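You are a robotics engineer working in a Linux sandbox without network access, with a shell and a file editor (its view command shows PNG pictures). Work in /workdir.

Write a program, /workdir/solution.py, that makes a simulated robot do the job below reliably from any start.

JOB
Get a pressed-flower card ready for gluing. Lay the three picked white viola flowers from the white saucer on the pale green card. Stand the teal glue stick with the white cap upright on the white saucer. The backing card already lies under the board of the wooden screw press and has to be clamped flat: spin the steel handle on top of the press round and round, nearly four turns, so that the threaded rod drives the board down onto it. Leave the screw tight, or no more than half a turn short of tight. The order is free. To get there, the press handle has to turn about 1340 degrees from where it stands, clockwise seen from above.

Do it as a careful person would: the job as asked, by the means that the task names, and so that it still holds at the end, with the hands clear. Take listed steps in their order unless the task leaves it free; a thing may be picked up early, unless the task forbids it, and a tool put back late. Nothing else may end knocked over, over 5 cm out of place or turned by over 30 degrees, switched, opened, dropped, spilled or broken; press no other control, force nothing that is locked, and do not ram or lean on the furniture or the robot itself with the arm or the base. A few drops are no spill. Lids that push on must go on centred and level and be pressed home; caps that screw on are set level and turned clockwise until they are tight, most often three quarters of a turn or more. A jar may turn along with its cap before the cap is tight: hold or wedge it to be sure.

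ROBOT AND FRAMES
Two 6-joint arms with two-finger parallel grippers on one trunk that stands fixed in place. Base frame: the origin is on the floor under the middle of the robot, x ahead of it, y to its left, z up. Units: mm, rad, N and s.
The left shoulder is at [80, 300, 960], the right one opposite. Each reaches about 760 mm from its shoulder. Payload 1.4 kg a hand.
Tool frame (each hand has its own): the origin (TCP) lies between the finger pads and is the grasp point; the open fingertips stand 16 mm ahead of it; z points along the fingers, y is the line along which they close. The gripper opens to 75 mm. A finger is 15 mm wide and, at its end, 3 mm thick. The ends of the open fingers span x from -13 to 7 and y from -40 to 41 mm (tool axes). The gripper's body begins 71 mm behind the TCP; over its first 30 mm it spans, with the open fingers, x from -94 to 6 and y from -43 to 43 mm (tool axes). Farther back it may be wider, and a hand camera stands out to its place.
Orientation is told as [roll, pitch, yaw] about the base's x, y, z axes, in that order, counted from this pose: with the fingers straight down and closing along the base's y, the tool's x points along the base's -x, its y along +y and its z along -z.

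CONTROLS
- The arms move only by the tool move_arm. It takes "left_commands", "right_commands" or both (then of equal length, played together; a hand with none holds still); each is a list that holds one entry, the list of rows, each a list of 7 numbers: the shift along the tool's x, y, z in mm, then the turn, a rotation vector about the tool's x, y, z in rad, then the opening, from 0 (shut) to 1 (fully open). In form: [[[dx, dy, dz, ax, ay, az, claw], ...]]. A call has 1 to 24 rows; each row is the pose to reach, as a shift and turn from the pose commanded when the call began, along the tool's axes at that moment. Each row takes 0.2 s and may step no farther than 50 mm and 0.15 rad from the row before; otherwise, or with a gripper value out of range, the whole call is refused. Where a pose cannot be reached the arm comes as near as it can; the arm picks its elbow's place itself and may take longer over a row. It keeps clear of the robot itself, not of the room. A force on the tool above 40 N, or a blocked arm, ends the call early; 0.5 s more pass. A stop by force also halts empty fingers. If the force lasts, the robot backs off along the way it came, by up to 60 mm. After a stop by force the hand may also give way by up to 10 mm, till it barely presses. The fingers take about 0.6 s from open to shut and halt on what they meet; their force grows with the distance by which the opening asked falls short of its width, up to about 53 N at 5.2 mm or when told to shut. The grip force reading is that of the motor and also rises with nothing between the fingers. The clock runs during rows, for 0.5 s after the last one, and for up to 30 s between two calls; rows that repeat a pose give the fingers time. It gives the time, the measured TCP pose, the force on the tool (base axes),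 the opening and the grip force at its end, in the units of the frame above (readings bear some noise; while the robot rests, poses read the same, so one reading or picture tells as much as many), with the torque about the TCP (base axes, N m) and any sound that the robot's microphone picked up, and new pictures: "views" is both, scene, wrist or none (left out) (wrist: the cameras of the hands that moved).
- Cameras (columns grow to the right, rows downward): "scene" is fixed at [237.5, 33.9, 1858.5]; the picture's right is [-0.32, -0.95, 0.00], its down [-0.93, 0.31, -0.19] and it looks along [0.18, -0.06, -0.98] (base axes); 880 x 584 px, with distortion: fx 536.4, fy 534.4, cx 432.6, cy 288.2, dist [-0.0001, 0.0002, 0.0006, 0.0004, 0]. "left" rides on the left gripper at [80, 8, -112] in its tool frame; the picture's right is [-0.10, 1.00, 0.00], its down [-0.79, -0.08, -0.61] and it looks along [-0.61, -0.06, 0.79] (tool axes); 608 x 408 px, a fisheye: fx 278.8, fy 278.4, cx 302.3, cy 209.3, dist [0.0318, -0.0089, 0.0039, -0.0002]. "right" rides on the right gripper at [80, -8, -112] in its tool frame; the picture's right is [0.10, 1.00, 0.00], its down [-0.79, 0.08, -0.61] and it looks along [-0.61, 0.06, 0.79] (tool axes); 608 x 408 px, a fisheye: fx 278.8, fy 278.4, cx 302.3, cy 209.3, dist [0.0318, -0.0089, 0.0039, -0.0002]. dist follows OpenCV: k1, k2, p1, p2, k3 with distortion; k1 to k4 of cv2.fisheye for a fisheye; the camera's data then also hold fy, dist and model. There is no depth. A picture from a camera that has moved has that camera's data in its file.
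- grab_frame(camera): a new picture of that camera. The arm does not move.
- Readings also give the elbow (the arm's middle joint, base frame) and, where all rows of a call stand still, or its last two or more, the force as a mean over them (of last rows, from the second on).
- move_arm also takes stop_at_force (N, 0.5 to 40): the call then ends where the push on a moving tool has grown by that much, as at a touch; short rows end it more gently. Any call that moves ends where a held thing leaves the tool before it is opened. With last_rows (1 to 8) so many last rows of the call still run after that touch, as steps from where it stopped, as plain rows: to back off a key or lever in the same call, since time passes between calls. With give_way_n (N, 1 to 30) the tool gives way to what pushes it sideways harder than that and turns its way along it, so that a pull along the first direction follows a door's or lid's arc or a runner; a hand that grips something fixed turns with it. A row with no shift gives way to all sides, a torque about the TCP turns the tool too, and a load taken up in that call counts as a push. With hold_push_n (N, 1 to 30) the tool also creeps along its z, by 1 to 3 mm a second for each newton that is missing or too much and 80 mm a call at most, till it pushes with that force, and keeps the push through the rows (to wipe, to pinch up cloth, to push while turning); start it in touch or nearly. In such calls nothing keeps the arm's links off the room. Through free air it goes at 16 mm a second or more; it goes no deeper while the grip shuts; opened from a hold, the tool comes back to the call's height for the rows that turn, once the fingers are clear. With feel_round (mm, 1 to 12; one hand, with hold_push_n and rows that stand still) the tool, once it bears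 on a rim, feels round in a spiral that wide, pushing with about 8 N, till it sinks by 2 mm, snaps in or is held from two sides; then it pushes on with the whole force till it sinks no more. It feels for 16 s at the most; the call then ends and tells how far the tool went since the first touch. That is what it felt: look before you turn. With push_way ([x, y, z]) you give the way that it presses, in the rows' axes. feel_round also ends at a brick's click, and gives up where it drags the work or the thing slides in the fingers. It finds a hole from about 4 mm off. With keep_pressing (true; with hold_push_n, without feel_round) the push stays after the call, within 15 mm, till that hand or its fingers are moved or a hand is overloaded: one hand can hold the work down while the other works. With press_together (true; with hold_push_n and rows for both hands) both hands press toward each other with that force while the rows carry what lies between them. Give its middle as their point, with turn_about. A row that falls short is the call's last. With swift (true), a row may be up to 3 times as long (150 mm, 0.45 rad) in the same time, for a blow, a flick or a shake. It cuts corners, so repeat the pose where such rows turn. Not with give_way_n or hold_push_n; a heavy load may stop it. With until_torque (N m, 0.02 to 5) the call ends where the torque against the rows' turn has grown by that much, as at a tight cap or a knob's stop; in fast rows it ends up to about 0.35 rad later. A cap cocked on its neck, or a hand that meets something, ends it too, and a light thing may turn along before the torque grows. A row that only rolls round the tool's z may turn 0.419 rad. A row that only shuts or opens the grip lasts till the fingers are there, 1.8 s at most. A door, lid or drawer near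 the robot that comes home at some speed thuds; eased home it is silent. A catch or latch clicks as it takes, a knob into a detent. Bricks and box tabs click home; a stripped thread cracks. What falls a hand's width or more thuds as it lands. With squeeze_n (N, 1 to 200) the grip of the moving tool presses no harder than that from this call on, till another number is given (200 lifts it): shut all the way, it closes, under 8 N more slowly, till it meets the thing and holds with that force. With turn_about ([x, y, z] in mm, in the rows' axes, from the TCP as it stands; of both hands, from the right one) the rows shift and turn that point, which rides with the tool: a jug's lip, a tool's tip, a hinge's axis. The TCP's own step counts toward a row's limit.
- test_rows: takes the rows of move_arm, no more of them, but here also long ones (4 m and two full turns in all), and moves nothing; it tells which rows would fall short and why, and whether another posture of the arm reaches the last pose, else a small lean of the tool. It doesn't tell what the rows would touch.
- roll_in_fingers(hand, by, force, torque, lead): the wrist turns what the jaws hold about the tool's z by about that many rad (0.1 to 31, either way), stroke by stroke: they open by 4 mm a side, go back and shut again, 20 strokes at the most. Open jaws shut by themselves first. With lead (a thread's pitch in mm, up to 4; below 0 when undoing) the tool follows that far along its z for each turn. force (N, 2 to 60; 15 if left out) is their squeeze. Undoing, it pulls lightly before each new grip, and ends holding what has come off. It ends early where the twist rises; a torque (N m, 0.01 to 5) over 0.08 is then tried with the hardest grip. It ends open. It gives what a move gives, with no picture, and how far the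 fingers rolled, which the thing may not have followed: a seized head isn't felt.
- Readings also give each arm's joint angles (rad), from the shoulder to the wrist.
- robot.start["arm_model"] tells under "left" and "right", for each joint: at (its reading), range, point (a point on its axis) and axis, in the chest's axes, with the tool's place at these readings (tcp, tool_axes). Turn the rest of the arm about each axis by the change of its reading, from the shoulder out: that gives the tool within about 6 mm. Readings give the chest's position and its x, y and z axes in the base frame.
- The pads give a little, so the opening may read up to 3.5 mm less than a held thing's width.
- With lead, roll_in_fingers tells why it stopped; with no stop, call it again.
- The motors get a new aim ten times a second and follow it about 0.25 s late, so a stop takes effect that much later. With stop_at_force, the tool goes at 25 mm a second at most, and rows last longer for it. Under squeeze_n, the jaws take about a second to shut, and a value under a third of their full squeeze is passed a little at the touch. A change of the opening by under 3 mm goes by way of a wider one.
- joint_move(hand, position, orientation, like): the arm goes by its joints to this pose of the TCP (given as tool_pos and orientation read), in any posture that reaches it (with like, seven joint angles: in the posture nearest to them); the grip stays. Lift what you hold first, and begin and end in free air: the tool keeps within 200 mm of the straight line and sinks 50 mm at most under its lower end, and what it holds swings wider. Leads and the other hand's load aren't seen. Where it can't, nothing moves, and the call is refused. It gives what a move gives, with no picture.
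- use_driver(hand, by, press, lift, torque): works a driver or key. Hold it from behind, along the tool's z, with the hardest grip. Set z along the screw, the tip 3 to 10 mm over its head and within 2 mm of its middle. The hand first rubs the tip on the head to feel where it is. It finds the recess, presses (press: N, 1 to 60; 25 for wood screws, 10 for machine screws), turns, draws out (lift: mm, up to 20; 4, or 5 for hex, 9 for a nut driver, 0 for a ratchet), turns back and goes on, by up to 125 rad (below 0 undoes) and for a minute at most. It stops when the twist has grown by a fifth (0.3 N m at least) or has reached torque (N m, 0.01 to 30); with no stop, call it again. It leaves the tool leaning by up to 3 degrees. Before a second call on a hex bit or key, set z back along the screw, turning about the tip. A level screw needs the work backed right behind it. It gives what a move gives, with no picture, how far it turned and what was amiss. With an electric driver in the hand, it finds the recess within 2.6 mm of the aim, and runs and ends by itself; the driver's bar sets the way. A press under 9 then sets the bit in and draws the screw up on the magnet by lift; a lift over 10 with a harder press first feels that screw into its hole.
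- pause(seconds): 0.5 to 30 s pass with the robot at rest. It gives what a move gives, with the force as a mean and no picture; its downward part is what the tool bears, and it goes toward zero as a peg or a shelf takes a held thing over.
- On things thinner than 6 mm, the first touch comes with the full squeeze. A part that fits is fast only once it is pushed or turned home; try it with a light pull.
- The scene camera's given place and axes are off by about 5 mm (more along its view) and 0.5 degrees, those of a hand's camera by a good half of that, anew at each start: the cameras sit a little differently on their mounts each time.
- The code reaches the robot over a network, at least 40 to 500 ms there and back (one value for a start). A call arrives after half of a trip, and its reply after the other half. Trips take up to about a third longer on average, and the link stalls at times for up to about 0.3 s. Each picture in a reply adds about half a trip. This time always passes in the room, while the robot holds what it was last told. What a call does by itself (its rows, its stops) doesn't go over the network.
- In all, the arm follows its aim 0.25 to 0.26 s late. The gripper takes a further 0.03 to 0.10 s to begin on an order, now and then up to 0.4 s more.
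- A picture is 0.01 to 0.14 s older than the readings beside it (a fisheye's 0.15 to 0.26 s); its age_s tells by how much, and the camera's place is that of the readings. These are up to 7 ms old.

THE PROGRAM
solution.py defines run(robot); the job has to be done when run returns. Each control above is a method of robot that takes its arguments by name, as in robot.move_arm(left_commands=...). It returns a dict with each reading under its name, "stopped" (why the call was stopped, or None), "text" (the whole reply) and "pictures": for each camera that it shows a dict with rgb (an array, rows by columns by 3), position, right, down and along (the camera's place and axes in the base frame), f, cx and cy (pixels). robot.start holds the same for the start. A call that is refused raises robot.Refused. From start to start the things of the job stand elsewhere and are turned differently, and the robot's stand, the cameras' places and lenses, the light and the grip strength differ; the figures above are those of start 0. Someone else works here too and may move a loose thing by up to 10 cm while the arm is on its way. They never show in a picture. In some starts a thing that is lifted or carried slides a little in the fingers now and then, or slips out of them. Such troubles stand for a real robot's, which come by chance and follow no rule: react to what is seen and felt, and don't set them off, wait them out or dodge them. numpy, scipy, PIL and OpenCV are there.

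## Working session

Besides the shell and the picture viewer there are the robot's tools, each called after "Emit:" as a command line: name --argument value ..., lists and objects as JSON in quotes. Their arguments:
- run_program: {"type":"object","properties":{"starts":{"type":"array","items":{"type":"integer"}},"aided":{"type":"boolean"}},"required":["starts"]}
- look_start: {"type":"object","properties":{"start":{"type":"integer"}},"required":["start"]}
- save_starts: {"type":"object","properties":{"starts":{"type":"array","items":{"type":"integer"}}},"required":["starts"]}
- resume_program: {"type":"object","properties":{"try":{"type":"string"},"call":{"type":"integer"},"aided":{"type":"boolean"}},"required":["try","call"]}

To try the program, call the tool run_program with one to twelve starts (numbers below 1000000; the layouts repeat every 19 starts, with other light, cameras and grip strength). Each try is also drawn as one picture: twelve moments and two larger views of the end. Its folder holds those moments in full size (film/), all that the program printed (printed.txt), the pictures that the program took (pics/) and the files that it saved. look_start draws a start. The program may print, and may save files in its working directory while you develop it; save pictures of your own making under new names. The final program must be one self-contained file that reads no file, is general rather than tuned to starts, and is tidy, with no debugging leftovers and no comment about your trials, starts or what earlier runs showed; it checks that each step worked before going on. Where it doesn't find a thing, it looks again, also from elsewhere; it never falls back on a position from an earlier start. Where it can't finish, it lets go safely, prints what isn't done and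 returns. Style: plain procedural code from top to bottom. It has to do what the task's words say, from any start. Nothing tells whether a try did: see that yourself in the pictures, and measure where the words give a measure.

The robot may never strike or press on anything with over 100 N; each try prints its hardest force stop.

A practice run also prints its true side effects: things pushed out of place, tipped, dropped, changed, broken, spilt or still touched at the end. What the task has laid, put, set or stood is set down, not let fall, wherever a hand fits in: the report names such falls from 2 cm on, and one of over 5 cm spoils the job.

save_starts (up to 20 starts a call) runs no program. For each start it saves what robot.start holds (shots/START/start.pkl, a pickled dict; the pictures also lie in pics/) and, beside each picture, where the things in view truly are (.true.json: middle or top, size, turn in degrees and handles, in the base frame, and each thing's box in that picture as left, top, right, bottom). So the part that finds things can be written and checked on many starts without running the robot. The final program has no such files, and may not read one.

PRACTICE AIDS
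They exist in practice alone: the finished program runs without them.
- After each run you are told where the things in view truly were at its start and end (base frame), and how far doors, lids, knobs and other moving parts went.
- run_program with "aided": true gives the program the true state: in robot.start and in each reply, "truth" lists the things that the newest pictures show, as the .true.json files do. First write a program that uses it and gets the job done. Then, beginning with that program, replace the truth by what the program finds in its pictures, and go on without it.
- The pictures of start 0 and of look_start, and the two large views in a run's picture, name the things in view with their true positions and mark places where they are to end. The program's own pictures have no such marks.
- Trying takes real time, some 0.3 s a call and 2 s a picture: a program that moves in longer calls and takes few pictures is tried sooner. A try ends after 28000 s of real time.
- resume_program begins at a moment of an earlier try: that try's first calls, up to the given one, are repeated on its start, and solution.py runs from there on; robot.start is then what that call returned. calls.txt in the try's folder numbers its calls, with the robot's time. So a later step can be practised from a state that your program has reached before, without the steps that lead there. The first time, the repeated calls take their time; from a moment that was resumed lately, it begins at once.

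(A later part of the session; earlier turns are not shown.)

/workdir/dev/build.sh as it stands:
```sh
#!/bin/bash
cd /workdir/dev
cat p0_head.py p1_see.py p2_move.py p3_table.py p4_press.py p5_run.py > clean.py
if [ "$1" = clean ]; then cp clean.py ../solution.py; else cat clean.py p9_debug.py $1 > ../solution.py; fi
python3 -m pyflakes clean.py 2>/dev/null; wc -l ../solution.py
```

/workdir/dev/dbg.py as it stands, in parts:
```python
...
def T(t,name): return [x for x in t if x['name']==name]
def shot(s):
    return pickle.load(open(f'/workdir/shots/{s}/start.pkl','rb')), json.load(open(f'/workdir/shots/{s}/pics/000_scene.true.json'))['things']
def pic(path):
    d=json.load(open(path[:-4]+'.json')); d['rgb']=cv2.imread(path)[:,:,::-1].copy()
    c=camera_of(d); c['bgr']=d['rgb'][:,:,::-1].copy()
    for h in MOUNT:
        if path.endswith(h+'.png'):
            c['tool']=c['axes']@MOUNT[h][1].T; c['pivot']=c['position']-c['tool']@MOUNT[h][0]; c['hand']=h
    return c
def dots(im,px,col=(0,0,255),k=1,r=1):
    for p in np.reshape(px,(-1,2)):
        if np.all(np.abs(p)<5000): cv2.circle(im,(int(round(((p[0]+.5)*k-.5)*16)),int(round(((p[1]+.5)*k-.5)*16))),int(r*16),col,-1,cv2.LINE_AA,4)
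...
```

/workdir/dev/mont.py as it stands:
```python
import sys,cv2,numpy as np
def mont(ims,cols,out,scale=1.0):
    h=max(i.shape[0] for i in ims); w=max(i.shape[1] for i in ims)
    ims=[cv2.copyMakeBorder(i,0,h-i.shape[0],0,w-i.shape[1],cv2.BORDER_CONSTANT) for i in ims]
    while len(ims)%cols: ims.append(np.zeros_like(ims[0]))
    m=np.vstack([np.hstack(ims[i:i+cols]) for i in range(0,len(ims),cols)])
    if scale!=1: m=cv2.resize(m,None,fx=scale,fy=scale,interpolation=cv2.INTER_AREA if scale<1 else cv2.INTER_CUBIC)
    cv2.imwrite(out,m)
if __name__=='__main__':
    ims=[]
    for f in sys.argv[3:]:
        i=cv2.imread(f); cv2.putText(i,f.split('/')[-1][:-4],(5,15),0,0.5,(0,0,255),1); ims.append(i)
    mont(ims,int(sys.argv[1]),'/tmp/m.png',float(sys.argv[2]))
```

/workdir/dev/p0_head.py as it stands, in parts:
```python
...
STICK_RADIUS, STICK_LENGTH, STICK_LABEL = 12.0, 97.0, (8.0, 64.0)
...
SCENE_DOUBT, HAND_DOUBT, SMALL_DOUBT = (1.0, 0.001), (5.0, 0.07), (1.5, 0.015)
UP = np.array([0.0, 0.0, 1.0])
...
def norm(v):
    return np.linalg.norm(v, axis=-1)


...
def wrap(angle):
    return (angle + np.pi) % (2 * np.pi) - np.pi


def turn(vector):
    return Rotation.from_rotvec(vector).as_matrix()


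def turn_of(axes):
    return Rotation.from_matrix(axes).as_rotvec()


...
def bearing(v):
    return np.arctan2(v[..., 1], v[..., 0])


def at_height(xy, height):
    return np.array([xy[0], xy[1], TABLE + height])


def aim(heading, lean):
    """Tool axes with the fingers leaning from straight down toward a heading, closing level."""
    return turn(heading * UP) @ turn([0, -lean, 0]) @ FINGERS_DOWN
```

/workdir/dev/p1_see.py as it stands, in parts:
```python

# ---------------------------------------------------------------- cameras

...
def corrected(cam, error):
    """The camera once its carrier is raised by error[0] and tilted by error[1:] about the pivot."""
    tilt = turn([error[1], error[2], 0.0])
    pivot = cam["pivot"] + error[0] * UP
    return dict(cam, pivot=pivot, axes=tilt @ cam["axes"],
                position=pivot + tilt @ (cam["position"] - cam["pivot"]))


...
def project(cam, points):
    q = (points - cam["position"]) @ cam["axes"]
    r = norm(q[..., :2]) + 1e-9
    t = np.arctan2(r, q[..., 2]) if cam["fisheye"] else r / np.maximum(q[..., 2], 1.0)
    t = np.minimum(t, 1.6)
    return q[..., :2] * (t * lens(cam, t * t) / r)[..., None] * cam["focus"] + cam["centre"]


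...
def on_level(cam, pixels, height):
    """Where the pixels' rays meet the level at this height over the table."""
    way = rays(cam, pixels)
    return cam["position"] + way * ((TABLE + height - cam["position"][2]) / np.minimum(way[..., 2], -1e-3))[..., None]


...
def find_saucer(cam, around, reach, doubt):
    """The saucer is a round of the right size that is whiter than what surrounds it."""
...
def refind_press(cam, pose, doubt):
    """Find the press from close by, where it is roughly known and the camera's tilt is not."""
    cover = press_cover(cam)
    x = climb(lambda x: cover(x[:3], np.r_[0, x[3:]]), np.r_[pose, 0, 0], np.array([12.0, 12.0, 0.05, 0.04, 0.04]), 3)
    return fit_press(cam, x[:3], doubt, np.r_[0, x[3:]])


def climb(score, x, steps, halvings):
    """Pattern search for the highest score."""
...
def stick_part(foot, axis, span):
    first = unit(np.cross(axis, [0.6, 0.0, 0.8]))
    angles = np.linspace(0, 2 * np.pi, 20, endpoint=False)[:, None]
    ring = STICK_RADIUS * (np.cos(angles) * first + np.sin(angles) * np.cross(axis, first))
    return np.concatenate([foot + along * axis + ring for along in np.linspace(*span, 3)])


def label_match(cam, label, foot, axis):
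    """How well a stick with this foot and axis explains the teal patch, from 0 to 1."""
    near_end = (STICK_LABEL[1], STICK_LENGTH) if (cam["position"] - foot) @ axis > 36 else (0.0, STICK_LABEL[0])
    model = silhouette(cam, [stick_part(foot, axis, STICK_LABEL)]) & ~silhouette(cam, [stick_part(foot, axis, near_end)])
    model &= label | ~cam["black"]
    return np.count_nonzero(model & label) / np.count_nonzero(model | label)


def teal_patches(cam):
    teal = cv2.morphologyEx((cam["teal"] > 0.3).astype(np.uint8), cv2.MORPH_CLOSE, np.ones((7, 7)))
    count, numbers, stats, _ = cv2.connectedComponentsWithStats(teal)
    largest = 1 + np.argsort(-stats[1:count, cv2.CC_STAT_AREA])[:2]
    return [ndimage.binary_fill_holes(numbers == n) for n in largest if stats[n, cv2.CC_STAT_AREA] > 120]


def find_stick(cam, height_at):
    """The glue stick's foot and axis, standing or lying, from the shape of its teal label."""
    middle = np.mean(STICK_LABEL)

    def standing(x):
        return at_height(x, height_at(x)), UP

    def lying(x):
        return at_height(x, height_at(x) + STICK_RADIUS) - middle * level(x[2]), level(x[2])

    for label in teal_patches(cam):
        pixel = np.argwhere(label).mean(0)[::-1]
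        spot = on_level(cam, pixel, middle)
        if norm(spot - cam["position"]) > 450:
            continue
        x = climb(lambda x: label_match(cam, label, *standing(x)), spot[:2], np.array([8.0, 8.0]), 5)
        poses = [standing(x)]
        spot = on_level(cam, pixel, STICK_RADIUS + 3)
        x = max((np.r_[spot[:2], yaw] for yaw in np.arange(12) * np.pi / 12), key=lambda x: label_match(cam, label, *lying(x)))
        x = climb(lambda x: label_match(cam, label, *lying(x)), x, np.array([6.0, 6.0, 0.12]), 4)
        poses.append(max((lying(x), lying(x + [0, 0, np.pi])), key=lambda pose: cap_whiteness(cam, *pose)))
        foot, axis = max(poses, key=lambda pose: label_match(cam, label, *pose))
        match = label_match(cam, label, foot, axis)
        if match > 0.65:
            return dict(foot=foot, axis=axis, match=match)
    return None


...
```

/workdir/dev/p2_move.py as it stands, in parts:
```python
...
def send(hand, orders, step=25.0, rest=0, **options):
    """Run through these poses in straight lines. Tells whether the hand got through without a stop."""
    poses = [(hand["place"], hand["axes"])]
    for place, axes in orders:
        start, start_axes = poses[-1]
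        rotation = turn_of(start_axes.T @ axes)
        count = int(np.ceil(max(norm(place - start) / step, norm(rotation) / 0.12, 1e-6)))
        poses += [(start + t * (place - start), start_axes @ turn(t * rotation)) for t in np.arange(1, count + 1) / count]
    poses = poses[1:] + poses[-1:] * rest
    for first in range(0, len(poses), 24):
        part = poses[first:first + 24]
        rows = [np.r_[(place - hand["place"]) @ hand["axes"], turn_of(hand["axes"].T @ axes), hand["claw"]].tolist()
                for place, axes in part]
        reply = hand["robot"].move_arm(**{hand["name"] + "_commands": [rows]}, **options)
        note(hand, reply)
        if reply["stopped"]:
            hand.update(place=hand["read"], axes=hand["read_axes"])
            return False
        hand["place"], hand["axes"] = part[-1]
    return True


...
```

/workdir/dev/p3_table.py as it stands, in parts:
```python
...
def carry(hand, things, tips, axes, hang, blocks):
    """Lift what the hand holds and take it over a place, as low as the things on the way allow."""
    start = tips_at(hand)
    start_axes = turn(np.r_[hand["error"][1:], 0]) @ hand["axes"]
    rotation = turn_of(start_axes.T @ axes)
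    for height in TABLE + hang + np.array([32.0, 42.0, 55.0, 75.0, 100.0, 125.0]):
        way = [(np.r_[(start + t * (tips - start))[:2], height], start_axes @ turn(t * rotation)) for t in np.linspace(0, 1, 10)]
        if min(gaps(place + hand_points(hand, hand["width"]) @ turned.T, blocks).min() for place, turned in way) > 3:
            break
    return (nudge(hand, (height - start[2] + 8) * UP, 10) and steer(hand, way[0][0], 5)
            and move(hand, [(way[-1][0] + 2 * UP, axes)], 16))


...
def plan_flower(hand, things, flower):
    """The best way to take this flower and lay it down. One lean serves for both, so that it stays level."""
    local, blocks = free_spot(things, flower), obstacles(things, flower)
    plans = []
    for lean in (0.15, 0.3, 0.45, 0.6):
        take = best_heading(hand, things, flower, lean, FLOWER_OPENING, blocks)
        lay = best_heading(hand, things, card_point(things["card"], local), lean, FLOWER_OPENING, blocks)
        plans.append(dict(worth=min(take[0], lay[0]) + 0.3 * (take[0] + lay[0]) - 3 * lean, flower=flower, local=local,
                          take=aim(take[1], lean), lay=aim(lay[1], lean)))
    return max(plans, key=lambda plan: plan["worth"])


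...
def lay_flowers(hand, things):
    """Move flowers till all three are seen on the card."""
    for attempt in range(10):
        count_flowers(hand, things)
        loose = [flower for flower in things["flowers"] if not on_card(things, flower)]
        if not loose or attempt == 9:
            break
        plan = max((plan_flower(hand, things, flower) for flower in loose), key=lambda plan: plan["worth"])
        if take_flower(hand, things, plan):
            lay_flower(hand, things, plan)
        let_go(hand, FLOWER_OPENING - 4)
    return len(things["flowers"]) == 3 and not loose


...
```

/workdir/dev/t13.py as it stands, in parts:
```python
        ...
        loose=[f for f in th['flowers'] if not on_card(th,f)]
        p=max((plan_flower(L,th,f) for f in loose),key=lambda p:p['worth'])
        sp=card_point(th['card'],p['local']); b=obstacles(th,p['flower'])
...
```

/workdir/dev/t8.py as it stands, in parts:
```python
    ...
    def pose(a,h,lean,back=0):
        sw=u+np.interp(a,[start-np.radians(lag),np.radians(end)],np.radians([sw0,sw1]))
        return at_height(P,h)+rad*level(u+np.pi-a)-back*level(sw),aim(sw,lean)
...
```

```bash
cd /workdir/dev; cat > t14.py <<'EOF'
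import dbg
from dbg import *
ims=[]
for s,h in ((2,'left'),(1,'left'),(9,'left'),(8,'left'),(4,'right'),(6,'right'),(2,'right'),(12,'right')):
    d,t=shot(s); c=pic(f'/workdir/shots/{s}/pics/000_{h}.png')
    S=np.array(T(t,'saucer')[0]['centre'][:2]); P=np.r_[T(t,'press handle')[0]['pivot'][:2],np.radians(135)]
    fs=find_saucer(c,S,100,HAND_DOUBT) if h=='left' else refind_press(c,P,HAND_DOUBT)
    v=corrected(c,fs['error']); label=teal_patches(v)[0]
    x=climb(lambda x:label_match(v,label,at_height(x,0),UP),on_level(v,np.argwhere(label).mean(0)[::-1],36)[:2],np.array([8.,8]),5)
    foot=at_height(x,0); k=5
    im=cv2.resize(c['bgr'],None,fx=k,fy=k,interpolation=cv2.INTER_CUBIC)
    for z,col in ((0,(0,0,255)),(STICK_LABEL[0],(255,0,0)),(STICK_LABEL[1],(255,0,0)),(97,(0,0,255))): dots(im,project(v,stick_part(foot,UP,(z,z))),col,k=k,r=1.5)
    p=project(v,foot+45*UP).astype(int); im=cv2.copyMakeBorder(im,400,400,400,400,0)
    ims.append(im[400+p[1]*k-200:400+p[1]*k+200,400+p[0]*k-200:400+p[0]*k+200]); print(s,h,fs['error']*[1,57,57],label_match(v,label,foot,UP))
mont(ims,4,'/tmp/m.png')
EOF
python3 t14.py
```

```text
2 left [ 1.6  0.1 -3.4] 0.708765315739868
1 left [-2.   0.7 -0.9] 0.7032193158953722
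9 left [ 1.  -0.8 -1.8] 0.7062146892655368
8 left [ 0.2  0.2 -6.2] 0.8848484848484849
4 right [ 7.1 -1.4  0.1] 0.8742857142857143
6 right [ 0.6 -1.  -0.7] 0.8440860215053764
2 right [-0.   1.3  2.4] 0.8421052631578947
12 right [-0.8  3.   0.8] 0.8486140724946695
```

View /tmp/m.png

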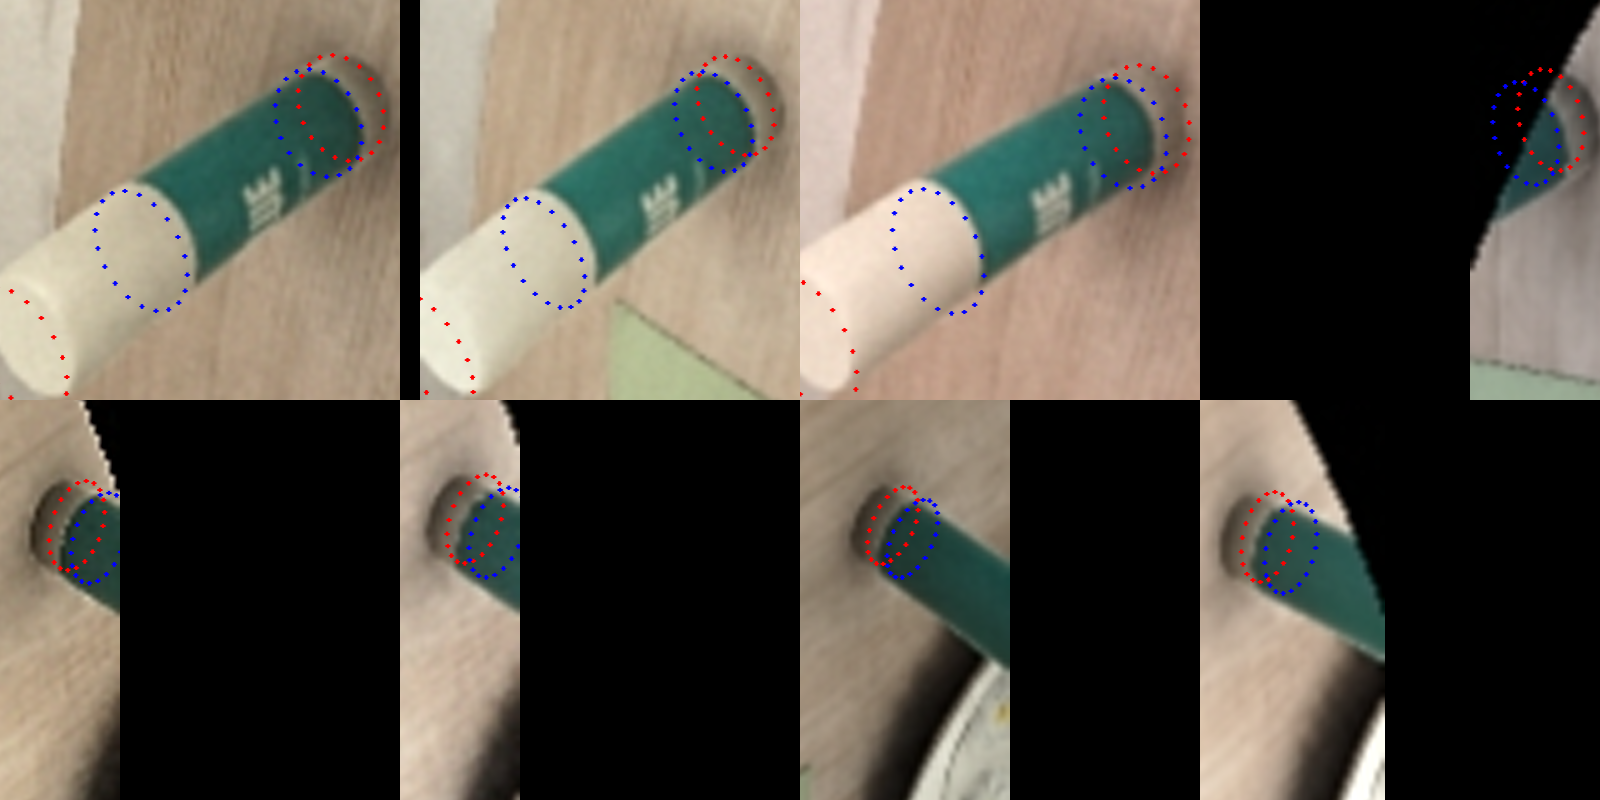

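```bash
cd /workdir/dev; python3 - <<'EOF'
s=open('p0_head.py').read()
s=s.replace('''# ---------------------------------------------------------------- cameras''','''def between(start, end, share):
    """A pose on the way from one pose to another. The heading never swings round by the robot's side."""
    swing = (wrap(bearing(end[1][:, 1]) - np.pi / 2) - wrap(bearing(start[1][:, 1]) - np.pi / 2)) * UP
    rest = turn_of((turn(swing) @ start[1]).T @ end[1])
    return start[0] + share * (end[0] - start[0]), turn(share * swing) @ start[1] @ turn(share * rest)


# ---------------------------------------------------------------- cameras''') if '---- cameras' in s else s+'''

def between(start, end, share):
    """A pose on the way from one pose to another. The heading never swings round by the robot's side."""
    swing = (wrap(bearing(end[1][:, 1]) - np.pi / 2) - wrap(bearing(start[1][:, 1]) - np.pi / 2)) * UP
    rest = turn_of((turn(swing) @ start[1]).T @ end[1])
    return start[0] + share * (end[0] - start[0]), turn(share * swing) @ start[1] @ turn(share * rest)
'''
open('p0_head.py','w').write(s)
s=open('p2_move.py').read()
old=s[s.index('    for place, axes in orders:'):s.index('    poses = poses[1:] + poses[-1:] * rest')]
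s=s.replace(old,'''    for end in orders:
        start = poses[-1]
        angle = 8 * norm(turn_of(start[1].T @ between(start, end, 1 / 8)[1]))
        count = int(np.ceil(max(norm(end[0] - start[0]) / step, angle / 0.12, 1e-6)))
        poses += [between(start, end, (row + 1) / count) for row in range(count)]
''')
open('p2_move.py','w').write(s)
s=open('p3_table.py').read()
s=s.replace('''    rotation = turn_of(start_axes.T @ axes)
''','').replace('''[(np.r_[(start + t * (tips - start))[:2], height], start_axes @ turn(t * rotation)) for t in np.linspace(0, 1, 10)]''','''[between((np.r_[start[:2], height], start_axes), (np.r_[tips[:2], height], axes), t) for t in np.linspace(0, 1, 12)]''')
s=s.replace('''        plans.append(dict(worth=min(take[0], lay[0]) + 0.3 * (take[0] + lay[0]) - 3 * lean, flower=flower, local=local,
                          take=aim(take[1], lean), lay=aim(lay[1], lean)))''','''        plans.append(dict(worth=min(take[0], lay[0]) + 0.3 * (take[0] + lay[0]) - 3 * lean, ease=take[0],
                          flower=flower, local=local, take=aim(take[1], lean), lay=aim(lay[1], lean)))''')
s=s.replace('''for flower in loose), key=lambda plan: plan["worth"])''','''for flower in loose), key=lambda plan: plan["ease"])''')
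open('p3_table.py','w').write(s)
s=open('p1_see.py').read()
s=s.replace('(cam["teal"] > 0.3)','(cam["teal"] > 0.38)')
s=s.replace('foot, axis = max(poses, key=lambda pose: label_match(cam, label, *pose))','foot, axis = max(poses, key=lambda pose: label_match(cam, label, *pose) + 0.06 * pose[1][2])')
open('p1_see.py','w').write(s)
EOF
sed -i "s/key=lambda p:p\['worth'\]/key=lambda p:p['ease']/" t13.py; ./build.sh; python3 t13.py | grep -v '^  '
```

```text
1086 ../solution.py
0 23° h22 l0.15 (10) > h-34 l0.15 (10) | -114° h-106 l0.30 (10) > h54 l0.30 (10) | 135° h-40 l0.15 (10) > h39 l0.15 (10) ['h-46 l0.15', 'h-22 l0.15'] 1.0
1 22° h15 l0.45 (10) > h-31 l0.45 (10) | -112° h-112 l0.30 (10) > h-58 l0.30 (10) | 133° h-46 l0.60 (10) > h-45 l0.60 (7) ['h-39 l0.15', 'h-18 l0.15'] 1.1
2 24° h19 l0.30 (10) > h-17 l0.30 (10) | -114° h-108 l0.30 (10) > h-25 l0.30 (10) | 135° h-41 l0.15 (10) > h38 l0.15 (10) ['h-38 l0.15', 'h-14 l0.15'] 1.0
3 23° h22 l0.60 (10) > h-42 l0.60 (10) | -114° h-106 l0.30 (10) > h-28 l0.30 (10) | 135° h-40 l0.15 (10) > h36 l0.15 (9) ['h-46 l0.15', 'h-22 l0.15'] 1.1
4 23° h22 l0.30 (10) > h-21 l0.30 (10) | -114° h-106 l0.30 (10) > h-27 l0.30 (10) | 135° h-40 l0.30 (10) > h14 l0.30 (10) ['h-46 l0.15', 'h-22 l0.15'] 1.1
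5 24° h24 l0.15 (10) > h-12 l0.15 (10) | -113° h-115 l0.15 (10) > h-100 l0.15 (10) | 133° h-89 l0.60 (10) > h-47 l0.60 (7) ['h-54 l0.15', 'h-31 l0.15'] 1.0
6 23° h22 l0.60 (10) > h-29 l0.60 (10) | -114° h-116 l0.15 (10) > h-26 l0.15 (10) | 135° h-40 l0.30 (10) > h-41 l0.30 (10) ['h-46 l0.15', 'h-22 l0.15'] 1.1
7 22° h15 l0.45 (10) > h-27 l0.45 (10) | -112° h-112 l0.15 (10) > h-32 l0.15 (10) | 133° h-46 l0.60 (10) > h18 l0.60 (9) ['h-39 l0.15', 'h-18 l0.15'] 1.2
8 24° h24 l0.15 (10) > h-74 l0.15 (10) | -113° h-115 l0.15 (10) > h-72 l0.15 (10) | 133° h-49 l0.15 (10) > h-117 l0.15 (10) ['h-54 l0.15', 'h-31 l0.15'] 1.0
9 24° h19 l0.30 (10) > h-29 l0.30 (10) | -114° h-108 l0.30 (10) > h-11 l0.30 (10) | 135° h-41 l0.15 (10) > h-53 l0.15 (10) ['h-38 l0.15', 'h-14 l0.15'] 1.0
10 24° h18 l0.30 (10) > h-39 l0.30 (10) | -115° h-109 l0.45 (10) > h-41 l0.45 (10) | 135° h-43 l0.15 (10) > h26 l0.15 (10) ['h-46 l0.15', 'h-25 l0.15'] 1.1
11 24° h19 l0.30 (10) > h-18 l0.30 (10) | -114° h-108 l0.30 (10) > h-45 l0.30 (10) | 135° h-41 l0.45 (10) > h27 l0.45 (9) ['h-38 l0.15', 'h-14 l0.15'] 1.1
12 23° h22 l0.15 (10) > h25 l0.15 (10) | -114° h-116 l0.15 (10) > h-63 l0.15 (10) | 135° h-40 l0.30 (10) > h-71 l0.30 (9) ['h-46 l0.15', 'h-22 l0.15'] 1.1
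13 22° h17 l0.30 (10) > h-28 l0.30 (10) | -114° h-114 l0.15 (10) > h-88 l0.15 (10) | 135° h-46 l0.15 (10) > h46 l0.15 (10) ['h-55 l0.15', 'h-27 l0.15'] 1.0
14 23° h24 l0.60 (9) > h-33 l0.60 (10) | -114° h-114 l0.15 (10) > h-15 l0.15 (10) | 137° h-46 l0.15 (10) > h52 l0.15 (10) ['h-37 l0.15', 'h-9 l0.15'] 1.0
15 23° h22 l0.15 (10) > h-17 l0.15 (10) | -114° h-116 l0.15 (10) > h25 l0.15 (10) | 135° h-70 l0.60 (10) > h-41 l0.60 (6) ['h-46 l0.15', 'h-22 l0.15'] 1.0
16 24° h19 l0.30 (10) > h-13 l0.30 (10) | -114° h-108 l0.30 (10) > h-20 l0.30 (10) | 135° h-41 l0.30 (10) > h42 l0.30 (10) ['h-38 l0.15', 'h-14 l0.15'] 1.1
17 23° h22 l0.30 (10) > h-23 l0.30 (10) | -114° h-116 l0.15 (10) > h-20 l0.15 (10) | 135° h-40 l0.15 (10) > h45 l0.15 (10) ['h-46 l0.15', 'h-22 l0.15'] 1.1
18 24° h24 l0.15 (10) > h-26 l0.15 (10) | -113° h-115 l0.15 (10) > h-4 l0.15 (10) | 133° h-49 l0.15 (10) > h28 l0.15 (10) ['h-54 l0.15', 'h-31 l0.15'] 1.1
```

Emit:
run_program --starts '[0]' --aided true

```text
start 0: the program ran to its end; ended at 426 s after 229 calls; force stops 0; side effects: none; picture: runs/007_start0/film.png
truly, at the start (base frame, mm): picked viola flower middle [336.0, 202.0, 769.0], turned 135.0 degrees; green mount board top [450.0, 47.0, 761.0], turned -47.0 degrees; picked viola flower middle [343.0, 159.0, 769.0], turned 135.0 degrees; picked viola flower middle [378.0, 194.0, 769.0], turned 135.0 degrees; glue stick middle [311.0, 42.0, 802.0], turned 135.0 degrees; saucer middle [354.0, 184.0, 770.0], turned 135.0 degrees; press handle middle [613.0, -103.0, 981.0], turned to 1080.0 degrees (shut 0.0, open 2520.0); pencil with a grey lead middle [383.0, 424.0, 833.0], turned -87.0 degrees; pencil with a brown lead middle [369.0, 425.0, 834.0], turned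 -121.0 degrees; eight-b graphite pencil middle [351.0, 434.0, 842.0], turned -95.0 degrees; pencil with a green lead middle [416.0, 440.0, 838.0], turned 18.0 degrees; charcoal pencil middle [344.0, 440.0, 847.0], turned 57.0 degrees; pencil with a violet lead middle [425.0, 456.0, 842.0], turned -23.0 degrees; pencil with a slate grey lead middle [345.0, 453.0, 844.0], turned -122.0 degrees; pencil with a yellow lead middle [361.0, 447.0, 821.0], turned -99.0 degrees; four-b graphite pencil middle [337.0, 453.0, 844.0], turned -159.0 degrees
truly, at the end (base frame, mm): picked viola flower middle [429.0, 38.0, 764.0], turned 106.0 degrees; green mount board top [449.0, 45.0, 761.0], turned -47.0 degrees; picked viola flower middle [437.0, 79.0, 764.0], turned -149.0 degrees; picked viola flower middle [488.0, 27.0, 764.0], turned 117.0 degrees; glue stick middle [311.0, 42.0, 802.0], turned 135.0 degrees; saucer middle [355.0, 184.0, 770.0], turned 137.0 degrees; press handle middle [609.0, -111.0, 942.0], turned to 2485.4 degrees (shut 0.0, open 2520.0); pencil with a light blue lead middle [414.0, 474.0, 827.0], turned 32.0 degrees; pencil with an orange lead middle [405.0, 475.0, 826.0], turned 36.0 degrees; pencil with a navy lead middle [338.0, 491.0, 844.0], turned 150.0 degrees; nine-b graphite pencil middle [403.0, 492.0, 825.0], turned 59.0 degrees; pencil with a pale grey lead middle [345.0, 500.0, 846.0], turned -36.0 degrees; ribbed pencil pot middle [381.0, 469.0, 800.0], turned 135.0 degrees; pencil with a dark grey lead middle [398.0, 501.0, 825.0], turned -122.0 degrees; pencil with a black lead middle [394.0, 509.0, 834.0], turned -126.0 degrees; six-b graphite pencil middle [364.0, 501.0, 827.0], turned 116.0 degrees
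truly, parts that move: press handle turns from 0 (shut) to 2520 (open) degrees: 1080 at the start, 1080 to 2485.4 on the way, 2485.4 at the end; press platen slides from 0 (shut) to 70 (open) mm: 32.4 at the start, 32.4 to 69 on the way, 69 at the end
1406.122303037072 True False
```

```bash
cd /workdir/runs/007_start0; ls; grep -v 'true \|PIC' trace.txt | cut -c1-250 | sed -n '1,8p;38,200p'
```

```text
calls.txt
film
film.png
pics
printed.txt
solution.py
trace.txt
   2.4 find_saucer {'pose': [359.9, 189.7], 'error': [-8.788, -0.0, 0.0], 'share': 1.0, 'extent': 0.93} 
   2.4 find_card {'pose': [455.32, 53.28, 2.381], 'error': [-13.059, -0.0, 0.0], 'share': 1.0, 'extent': 1.0} 
   2.4 find_press {'pose': [632.597, -105.19, 2.361], 'error': [-0.214, -0.0, 0.0], 'share': 0.78, 'extent': 0.58} 
   7.0 mount_error [-4.136, -1.271, -0.345] 
   7.0 refind_press {'pose': [623.328, -104.814, 2.406], 'error': [0.666, -0.002, -0.033], 'share': 0.96, 'extent': 0.66} 
   7.0 find_knob 2.41 
   7.0 watch_handle [[626.119, -112.952, 2.361], 2.36] tips [ 452.9 -168.  1062.6] w 75.1
  22.9 stroke False tips [ 611.5  -66.2 1063.7] w 0.0
 189.2 find_knob 4.05 
 189.2 watch_handle [[626.583, -115.4, 2.361], 4.01] tips [ 446.7 -172.7 1068.1] w 74.8
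 210.4 stroke True tips [ 544.4 -162.  1035.1] w 0.0
 214.0 refind_press {'pose': [622.601, -105.28, 2.408], 'error': [0.878, -0.004, -0.032], 'share': 0.93, 'extent': 0.68} 
 214.0 find_knob 3.0 
 214.0 watch_handle [[625.825, -113.968, 2.361], 2.95] tips [ 448.9 -175.1 1070.3] w 75.1
 219.8 mount_error [0.021, -1.775, 1.062] 
 219.8 find_saucer {'pose': [356.4, 184.2], 'error': [-2.955, -0.032, -0.018], 'share': 1.0, 'extent': 0.97} 
 219.8 find_stick {'foot': [310.5, 44.6, 760.5], 'axis': [0.0, 0.0, 1.0], 'match': 0.68} 
 219.8 find_flowers [[341.4, 203.9, 770.0], [347.0, 161.8, 770.0], [383.7, 195.9, 770.0]] 
 222.6 find_card {'pose': [463.292, 77.735, 2.301], 'error': [-16.246, 0.25, -0.085], 'share': 0.65, 'extent': 0.61} 
 222.6 find_stick None 
 222.6 find_flowers [] 
 225.6 find_saucer {'pose': [357.3, 185.5], 'error': [-3.308, -0.03, -0.017], 'share': 1.0, 'extent': 0.99} 
 225.6 find_stick {'foot': [311.7, 43.8, 760.5], 'axis': [0.0, 0.0, 1.0], 'match': 0.67} 
 225.6 find_flowers [[342.4, 205.2, 770.0], [347.9, 163.1, 770.0], [384.6, 197.3, 770.0]] 
 225.6 plan_flower {'worth': 12.51, 'flower': [342.4, 205.2, 770.0], 'local': [-36.0, -16.0], 'take': 'h-49 l0.15', 'lay': 'h22 l0.15'} tips [338.6 192.  881.5] w 75.1
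 225.6 plan_flower {'worth': 13.89, 'flower': [347.9, 163.1, 770.0], 'local': [-36.0, -16.0], 'take': 'h-105 l0.15', 'lay': 'h22 l0.15'} tips [338.6 192.  881.5] w 75.1
 225.6 plan_flower {'worth': 14.21, 'flower': [384.6, 197.3, 770.0], 'local': [-36.0, -16.0], 'take': 'h22 l0.30', 'lay': 'h12 l0.30'} tips [338.6 192.  881.5] w 75.1
 233.4 find_saucer {'pose': [355.6, 184.5], 'error': [-1.47, -0.048, -0.016], 'share': 1.0, 'extent': 0.72} 
 233.4 find_stick None 
 233.4 find_flowers [[346.1, 162.0, 770.0], [340.0, 204.3, 770.0], [382.4, 196.8, 770.0]] 
 245.2 touch_down True tips [382.4 197.  766.8] w 47.3 goal [382.4 196.8 768.8]
 248.1 take_flower True tips [382.2 196.8 765.6] w 28.7
 253.0 carry True tips [500.7  64.5 798.7] w 28.7
 253.0 find_card {'pose': [448.814, 44.489, 2.345], 'error': [-0.963, 0.018, 0.019], 'share': 1.0, 'extent': 0.69} 
 253.0 find_stick None 
 253.0 find_flowers [[545.6, 71.7, 764.5]] 
 270.8 touch_down True tips [495.6  22.5 763. ] w 28.7 goal [485.4  29.9 762. ]
 270.8 lay_flower None tips [495.6  22.5 763. ] w 28.7
 280.1 find_card {'pose': [449.684, 43.568, 2.342], 'error': [-1.385, 0.02, 0.022], 'share': 1.0, 'extent': 1.0} 
 280.1 find_stick None 
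 280.1 find_flowers [[498.0, 20.8, 764.5]] 
 283.2 find_saucer {'pose': [357.2, 185.4], 'error': [-3.558, -0.033, -0.017], 'share': 1.0, 'extent': 0.97} 
 283.2 find_stick {'foot': [311.7, 45.3, 760.5], 'axis': [0.0, 0.0, 1.0], 'match': 0.68} 
 283.2 find_flowers [[342.3, 205.3, 770.0], [348.0, 163.1, 770.0]] 
 283.2 plan_flower {'worth': 12.62, 'flower': [342.3, 205.3, 770.0], 'local': [36.0, -16.0], 'take': 'h-49 l0.15', 'lay': 'h-30 l0.15'} tips [334.6 190.4 883. ] w 74.8
 283.2 plan_flower {'worth': 14.1, 'flower': [348.0, 163.1, 770.0], 'local': [36.0, -16.0], 'take': 'h-105 l0.15', 'lay': 'h-30 l0.15'} tips [334.6 190.4 883. ] w 74.8
 291.2 find_saucer {'pose': [355.6, 182.4], 'error': [-2.208, -0.015, -0.001], 'share': 1.0, 'extent': 0.78} 
 291.2 find_stick None 
 291.2 find_flowers [[340.5, 202.0, 770.0], [346.4, 160.0, 770.0], [488.4, 24.7, 764.5]] 
 303.9 touch_down True tips [347.  160.4 764.7] w 46.7 goal [346.4 160.  767.9]
 306.8 take_flower True tips [345.6 160.6 764.8] w 29.6
 311.6 carry True tips [436.   79.4 797.3] w 29.6
 311.6 find_saucer {'pose': [358.7, 182.5], 'error': [-1.113, -0.05, 0.007], 'share': 1.0, 'extent': 0.39} 
 311.6 find_card {'pose': [449.025, 44.021, 2.345], 'error': [-0.775, 0.019, -0.002], 'share': 1.0, 'extent': 0.8} 
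 311.6 find_stick {'foot': [309.9, 42.2, 760.5], 'axis': [0.0, 0.0, 1.0], 'match': 0.7} 
 311.6 find_flowers [[466.9, 58.4, 764.5], [494.8, 22.3, 764.5]] 
 322.4 touch_down True tips [436.4  80.1 761.7] w 29.6 goal [435.3  81.  761.2]
 322.4 lay_flower None tips [436.4  80.1 761.7] w 29.6
 330.7 find_card {'pose': [447.846, 40.526, 2.347], 'error': [-1.635, 0.018, 0.002], 'share': 1.0, 'extent': 1.0} 
 330.7 find_stick None 
 330.7 find_flowers [[438.1, 75.5, 764.5], [493.2, 19.3, 764.5]] 
 333.7 find_saucer {'pose': [359.4, 185.1], 'error': [-3.609, -0.032, -0.019], 'share': 1.0, 'extent': 0.96} 
 333.7 find_stick {'foot': [311.0, 49.3, 760.5], 'axis': [0.0, 0.0, 1.0], 'match': 0.67} 
 333.7 find_flowers [[344.0, 204.7, 770.0], [437.7, 79.8, 764.5]] 
 333.7 plan_flower {'worth': 12.66, 'flower': [344.0, 204.7, 770.0], 'local': [0.0, 16.0], 'take': 'h-49 l0.15', 'lay': 'h-76 l0.15'} tips [337.6 188.3 881.7] w 74.8
 339.8 find_saucer {'pose': [356.8, 184.4], 'error': [-1.936, -0.029, -0.013], 'share': 1.0, 'extent': 0.76} 
 339.8 find_stick {'foot': [309.6, 41.4, 760.5], 'axis': [0.0, 0.0, 1.0], 'match': 0.74} 
 339.8 find_flowers [[341.3, 203.8, 770.0], [433.9, 78.9, 764.5]] 
 352.3 touch_down True tips [342.1 203.5 764.6] w 47.3 goal [341.3 203.8 769.1]
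 355.7 take_flower True tips [343.4 204.3 764.6] w 28.7
 361.9 carry True tips [437.8  31.7 796.9] w 28.7
 361.9 find_card {'pose': [448.365, 39.64, 2.343], 'error': [-1.186, 0.006, 0.018], 'share': 1.0, 'extent': 0.83} 
 361.9 find_stick {'foot': [312.7, 42.8, 760.5], 'axis': [0.0, 0.0, 1.0], 'match': 0.69} 
 361.9 find_flowers [[438.4, 76.2, 764.5], [493.4, 18.9, 764.5], [448.265, -0.699, 764.5]] 
 372.6 touch_down True tips [428.8  32.6 762.4] w 28.7 goal [436.9  28.5 761.2]
 372.6 lay_flower None tips [428.8  32.6 762.4] w 28.7
 382.3 find_card {'pose': [450.455, 43.93, 2.352], 'error': [-1.063, 0.001, 0.02], 'share': 1.0, 'extent': 1.0} 
 382.3 find_stick None 
 382.3 find_flowers [[442.1, 80.9, 764.5], [437.7, 36.6, 764.5], [497.3, 24.8, 764.5]] 
 385.2 find_saucer {'pose': [358.2, 185.5], 'error': [-3.425, -0.031, -0.018], 'share': 1.0, 'extent': 0.95} 
 385.2 find_stick {'foot': [311.5, 43.4, 760.5], 'axis': [0.0, 0.0, 1.0], 'match': 0.67} 
 385.2 find_flowers [[436.8, 81.0, 764.5], [492.0, 24.6, 764.5]] 
 388.0 find_stick None 
 388.0 find_flowers [[445.8, 74.1, 764.5]] 
 390.1 find_stick None 
 390.1 find_flowers [[446.8, 74.0, 764.5], [442.5, 29.1, 764.5]] 
 392.4 find_stick None 
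 392.4 find_flowers [[450.0, 73.9, 764.5], [445.5, 29.4, 764.5], [507.0, 17.0, 764.5]] 
 394.8 find_stick None 
 394.8 find_flowers [[453.7, 69.9, 764.5], [448.9, 24.8, 764.5]] 
 397.6 find_saucer {'pose': [362.7, 179.4], 'error': [-0.421, -0.054, -0.004], 'share': 1.0, 'extent': 0.42} 
 397.6 find_card {'pose': [421.403, 70.751, 2.349], 'error': [2.141, 0.173, 0.165], 'share': 0.84, 'extent': 0.8} 
 397.6 find_stick None 
 397.6 find_flowers [[442.8, 74.8, 764.5], [439.2, 30.0, 764.5], [499.4, 18.0, 764.5]] 
 400.4 find_saucer {'pose': [359.2, 186.3], 'error': [-3.513, -0.031, -0.016], 'share': 1.0, 'extent': 0.98} 
 400.4 find_stick None 
 400.4 find_flowers [[437.8, 81.9, 764.5]] 
 402.6 find_saucer {'pose': [361.8, 181.1], 'error': [-3.952, -0.039, -0.017], 'share': 1.0, 'extent': 0.82} 
 402.6 find_card {'pose': [424.005, 60.595, 2.346], 'error': [22.088, 0.123, 0.15], 'share': 0.83, 'extent': 0.83} 
 402.6 find_stick None 
 402.6 find_flowers [[440.5, 76.0, 764.5], [436.4, 31.8, 764.5], [495.7, 19.6, 764.5]] 
 405.3 find_saucer {'pose': [358.2, 184.6], 'error': [-5.018, -0.031, -0.01], 'share': 1.0, 'extent': 0.78} 
 405.3 find_stick {'foot': [315.2, 42.8, 760.5], 'axis': [0.0, 0.0, 1.0], 'match': 0.68} 
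 405.3 find_flowers [] 
 408.3 find_card {'pose': [442.88, 53.86, 2.312], 'error': [0.146, 0.122, 0.048], 'share': 0.95, 'extent': 0.75} 
 408.3 find_stick None 
 408.3 find_flowers [[441.9, 75.1, 764.5]] 
 411.2 find_saucer {'pose': [362.7, 189.7], 'error': [-0.682, -0.02, -0.038], 'share': 1.0, 'extent': 0.65} 
 411.2 find_stick None 
 411.2 find_flowers [[440.7, 85.0, 764.5], [436.4, 41.7, 764.5], [495.6, 29.2, 764.5]] 
 414.0 find_card {'pose': [469.486, 93.04, 2.298], 'error': [-25.04, 0.271, -0.082], 'share': 0.67, 'extent': 0.65} 
 414.0 find_stick None 
 414.0 find_flowers [[446.1, 80.6, 764.5], [441.4, 36.5, 764.5], [501.5, 24.0, 764.5]] 
 416.4 find_card {'pose': [461.348, 23.364, 2.349], 'error': [-0.288, -0.019, 0.069], 'share': 0.69, 'extent': 0.69} 
 416.4 find_stick None 
 416.4 find_flowers [[449.7, 80.0, 764.5], [445.1, 35.5, 764.5], [506.1, 23.2, 764.5]] 
 418.8 find_saucer {'pose': [364.4, 179.6], 'error': [-0.786, -0.05, -0.01], 'share': 1.0, 'extent': 0.48} 
 418.8 find_card {'pose': [432.178, 68.881, 2.334], 'error': [0.375, 0.173, 0.117], 'share': 0.86, 'extent': 0.77} 
 418.8 find_stick None 
 418.8 find_flowers [[444.7, 74.8, 764.5], [441.1, 30.2, 764.5], [501.4, 17.8, 764.5]] 
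 421.5 find_card {'pose': [463.266, 26.56, 2.357], 'error': [-2.522, -0.001, 0.026], 'share': 0.91, 'extent': 0.66} 
 421.5 find_stick None 
 421.5 find_flowers [[441.1, 79.3, 764.5], [437.2, 35.2, 764.5], [496.5, 23.6, 764.5]] 
```

View /workdir/runs/007_start0/film.png

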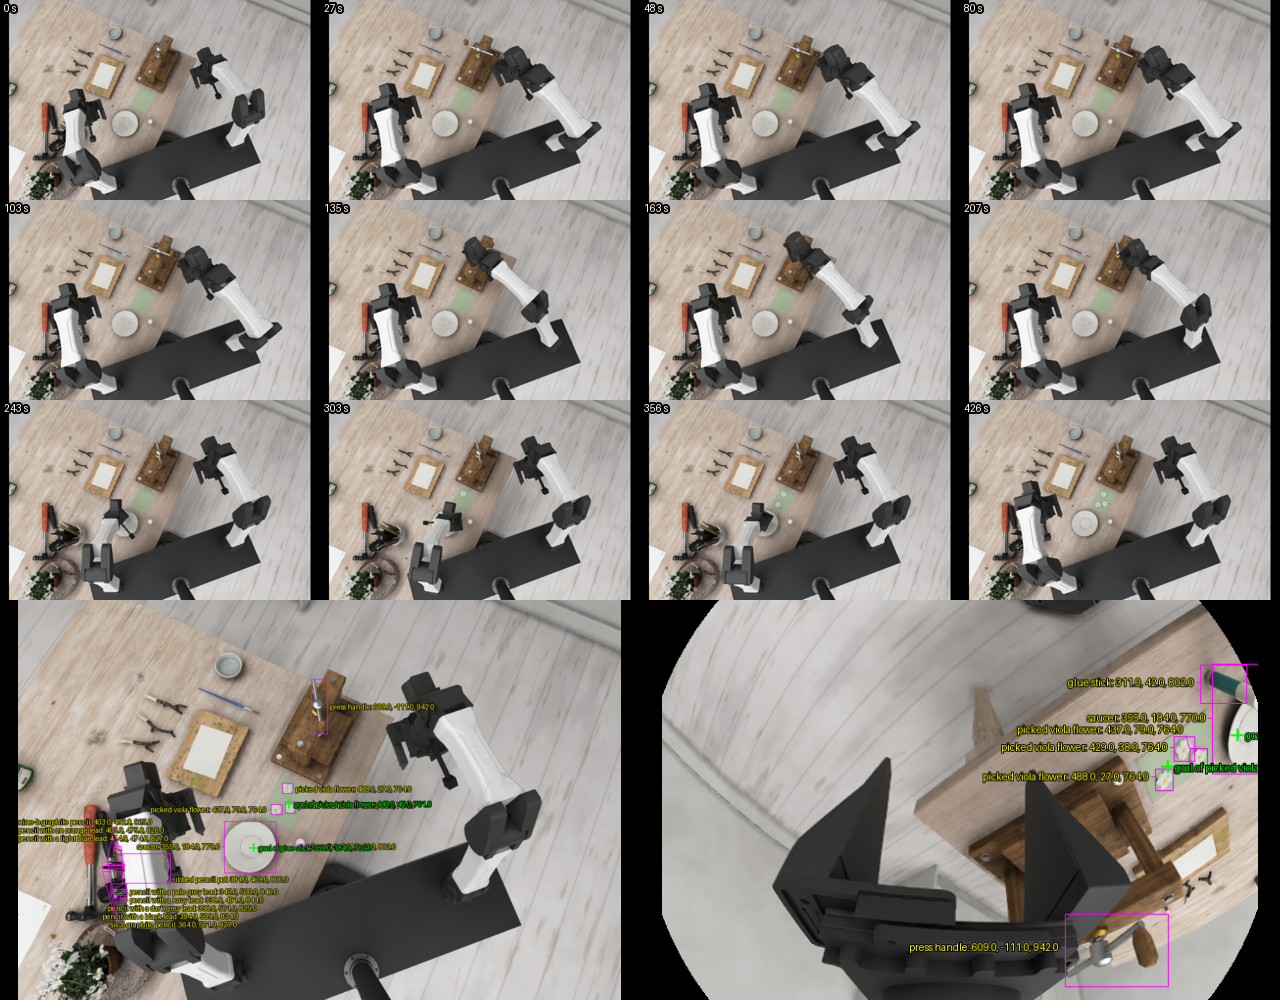

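```bash
cd /workdir/runs/007_start0; sed -n '110,135p' calls.txt | cut -c1-220; ls pics/*_left.png | xargs -n1 basename | tr '\n' ' '; cd /workdir/dev; python3 mont.py 3 0.85 $(ls ../runs/007_start0/pics/*_left.png | sed -n '2p;3p;6p;15p;17p;18p;19p;21p;27p')
```

```text
110 259.9 s move_arm
111 261.0 s move_arm
112 262.1 s move_arm
113 263.1 s move_arm
114 264.2 s move_arm
115 265.3 s move_arm
116 266.3 s move_arm
117 267.4 s move_arm
118 268.6 s move_arm
119 269.6 s move_arm
120 270.8 s move_arm
121 272.5 s move_arm
122 274.1 s move_arm
123 276.0 s move_arm
124 278.5 s move_arm
125 280.1 s move_arm
126 280.5 s grab_frame
127 283.2 s move_arm
128 283.5 s grab_frame
129 287.1 s move_arm
130 291.2 s move_arm
131 291.5 s grab_frame
132 293.0 s move_arm
133 294.2 s move_arm
134 295.3 s move_arm
135 296.5 s move_arm
000_left.png 109_left.png 111_left.png 113_left.png 117_left.png 132_left.png 155_left.png 157_left.png 161_left.png 177_left.png 193_left.png 195_left.png 199_left.png 216_left.png 232_left.png 234_left.png 236_left.png 238_left.png 240_left.png 243_left.png 245_left.png 247_left.png 249_left.png 251_left.png 253_left.png 255_left.png 257_left.png 260_left.png 262_left.png 264_left.png 
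```

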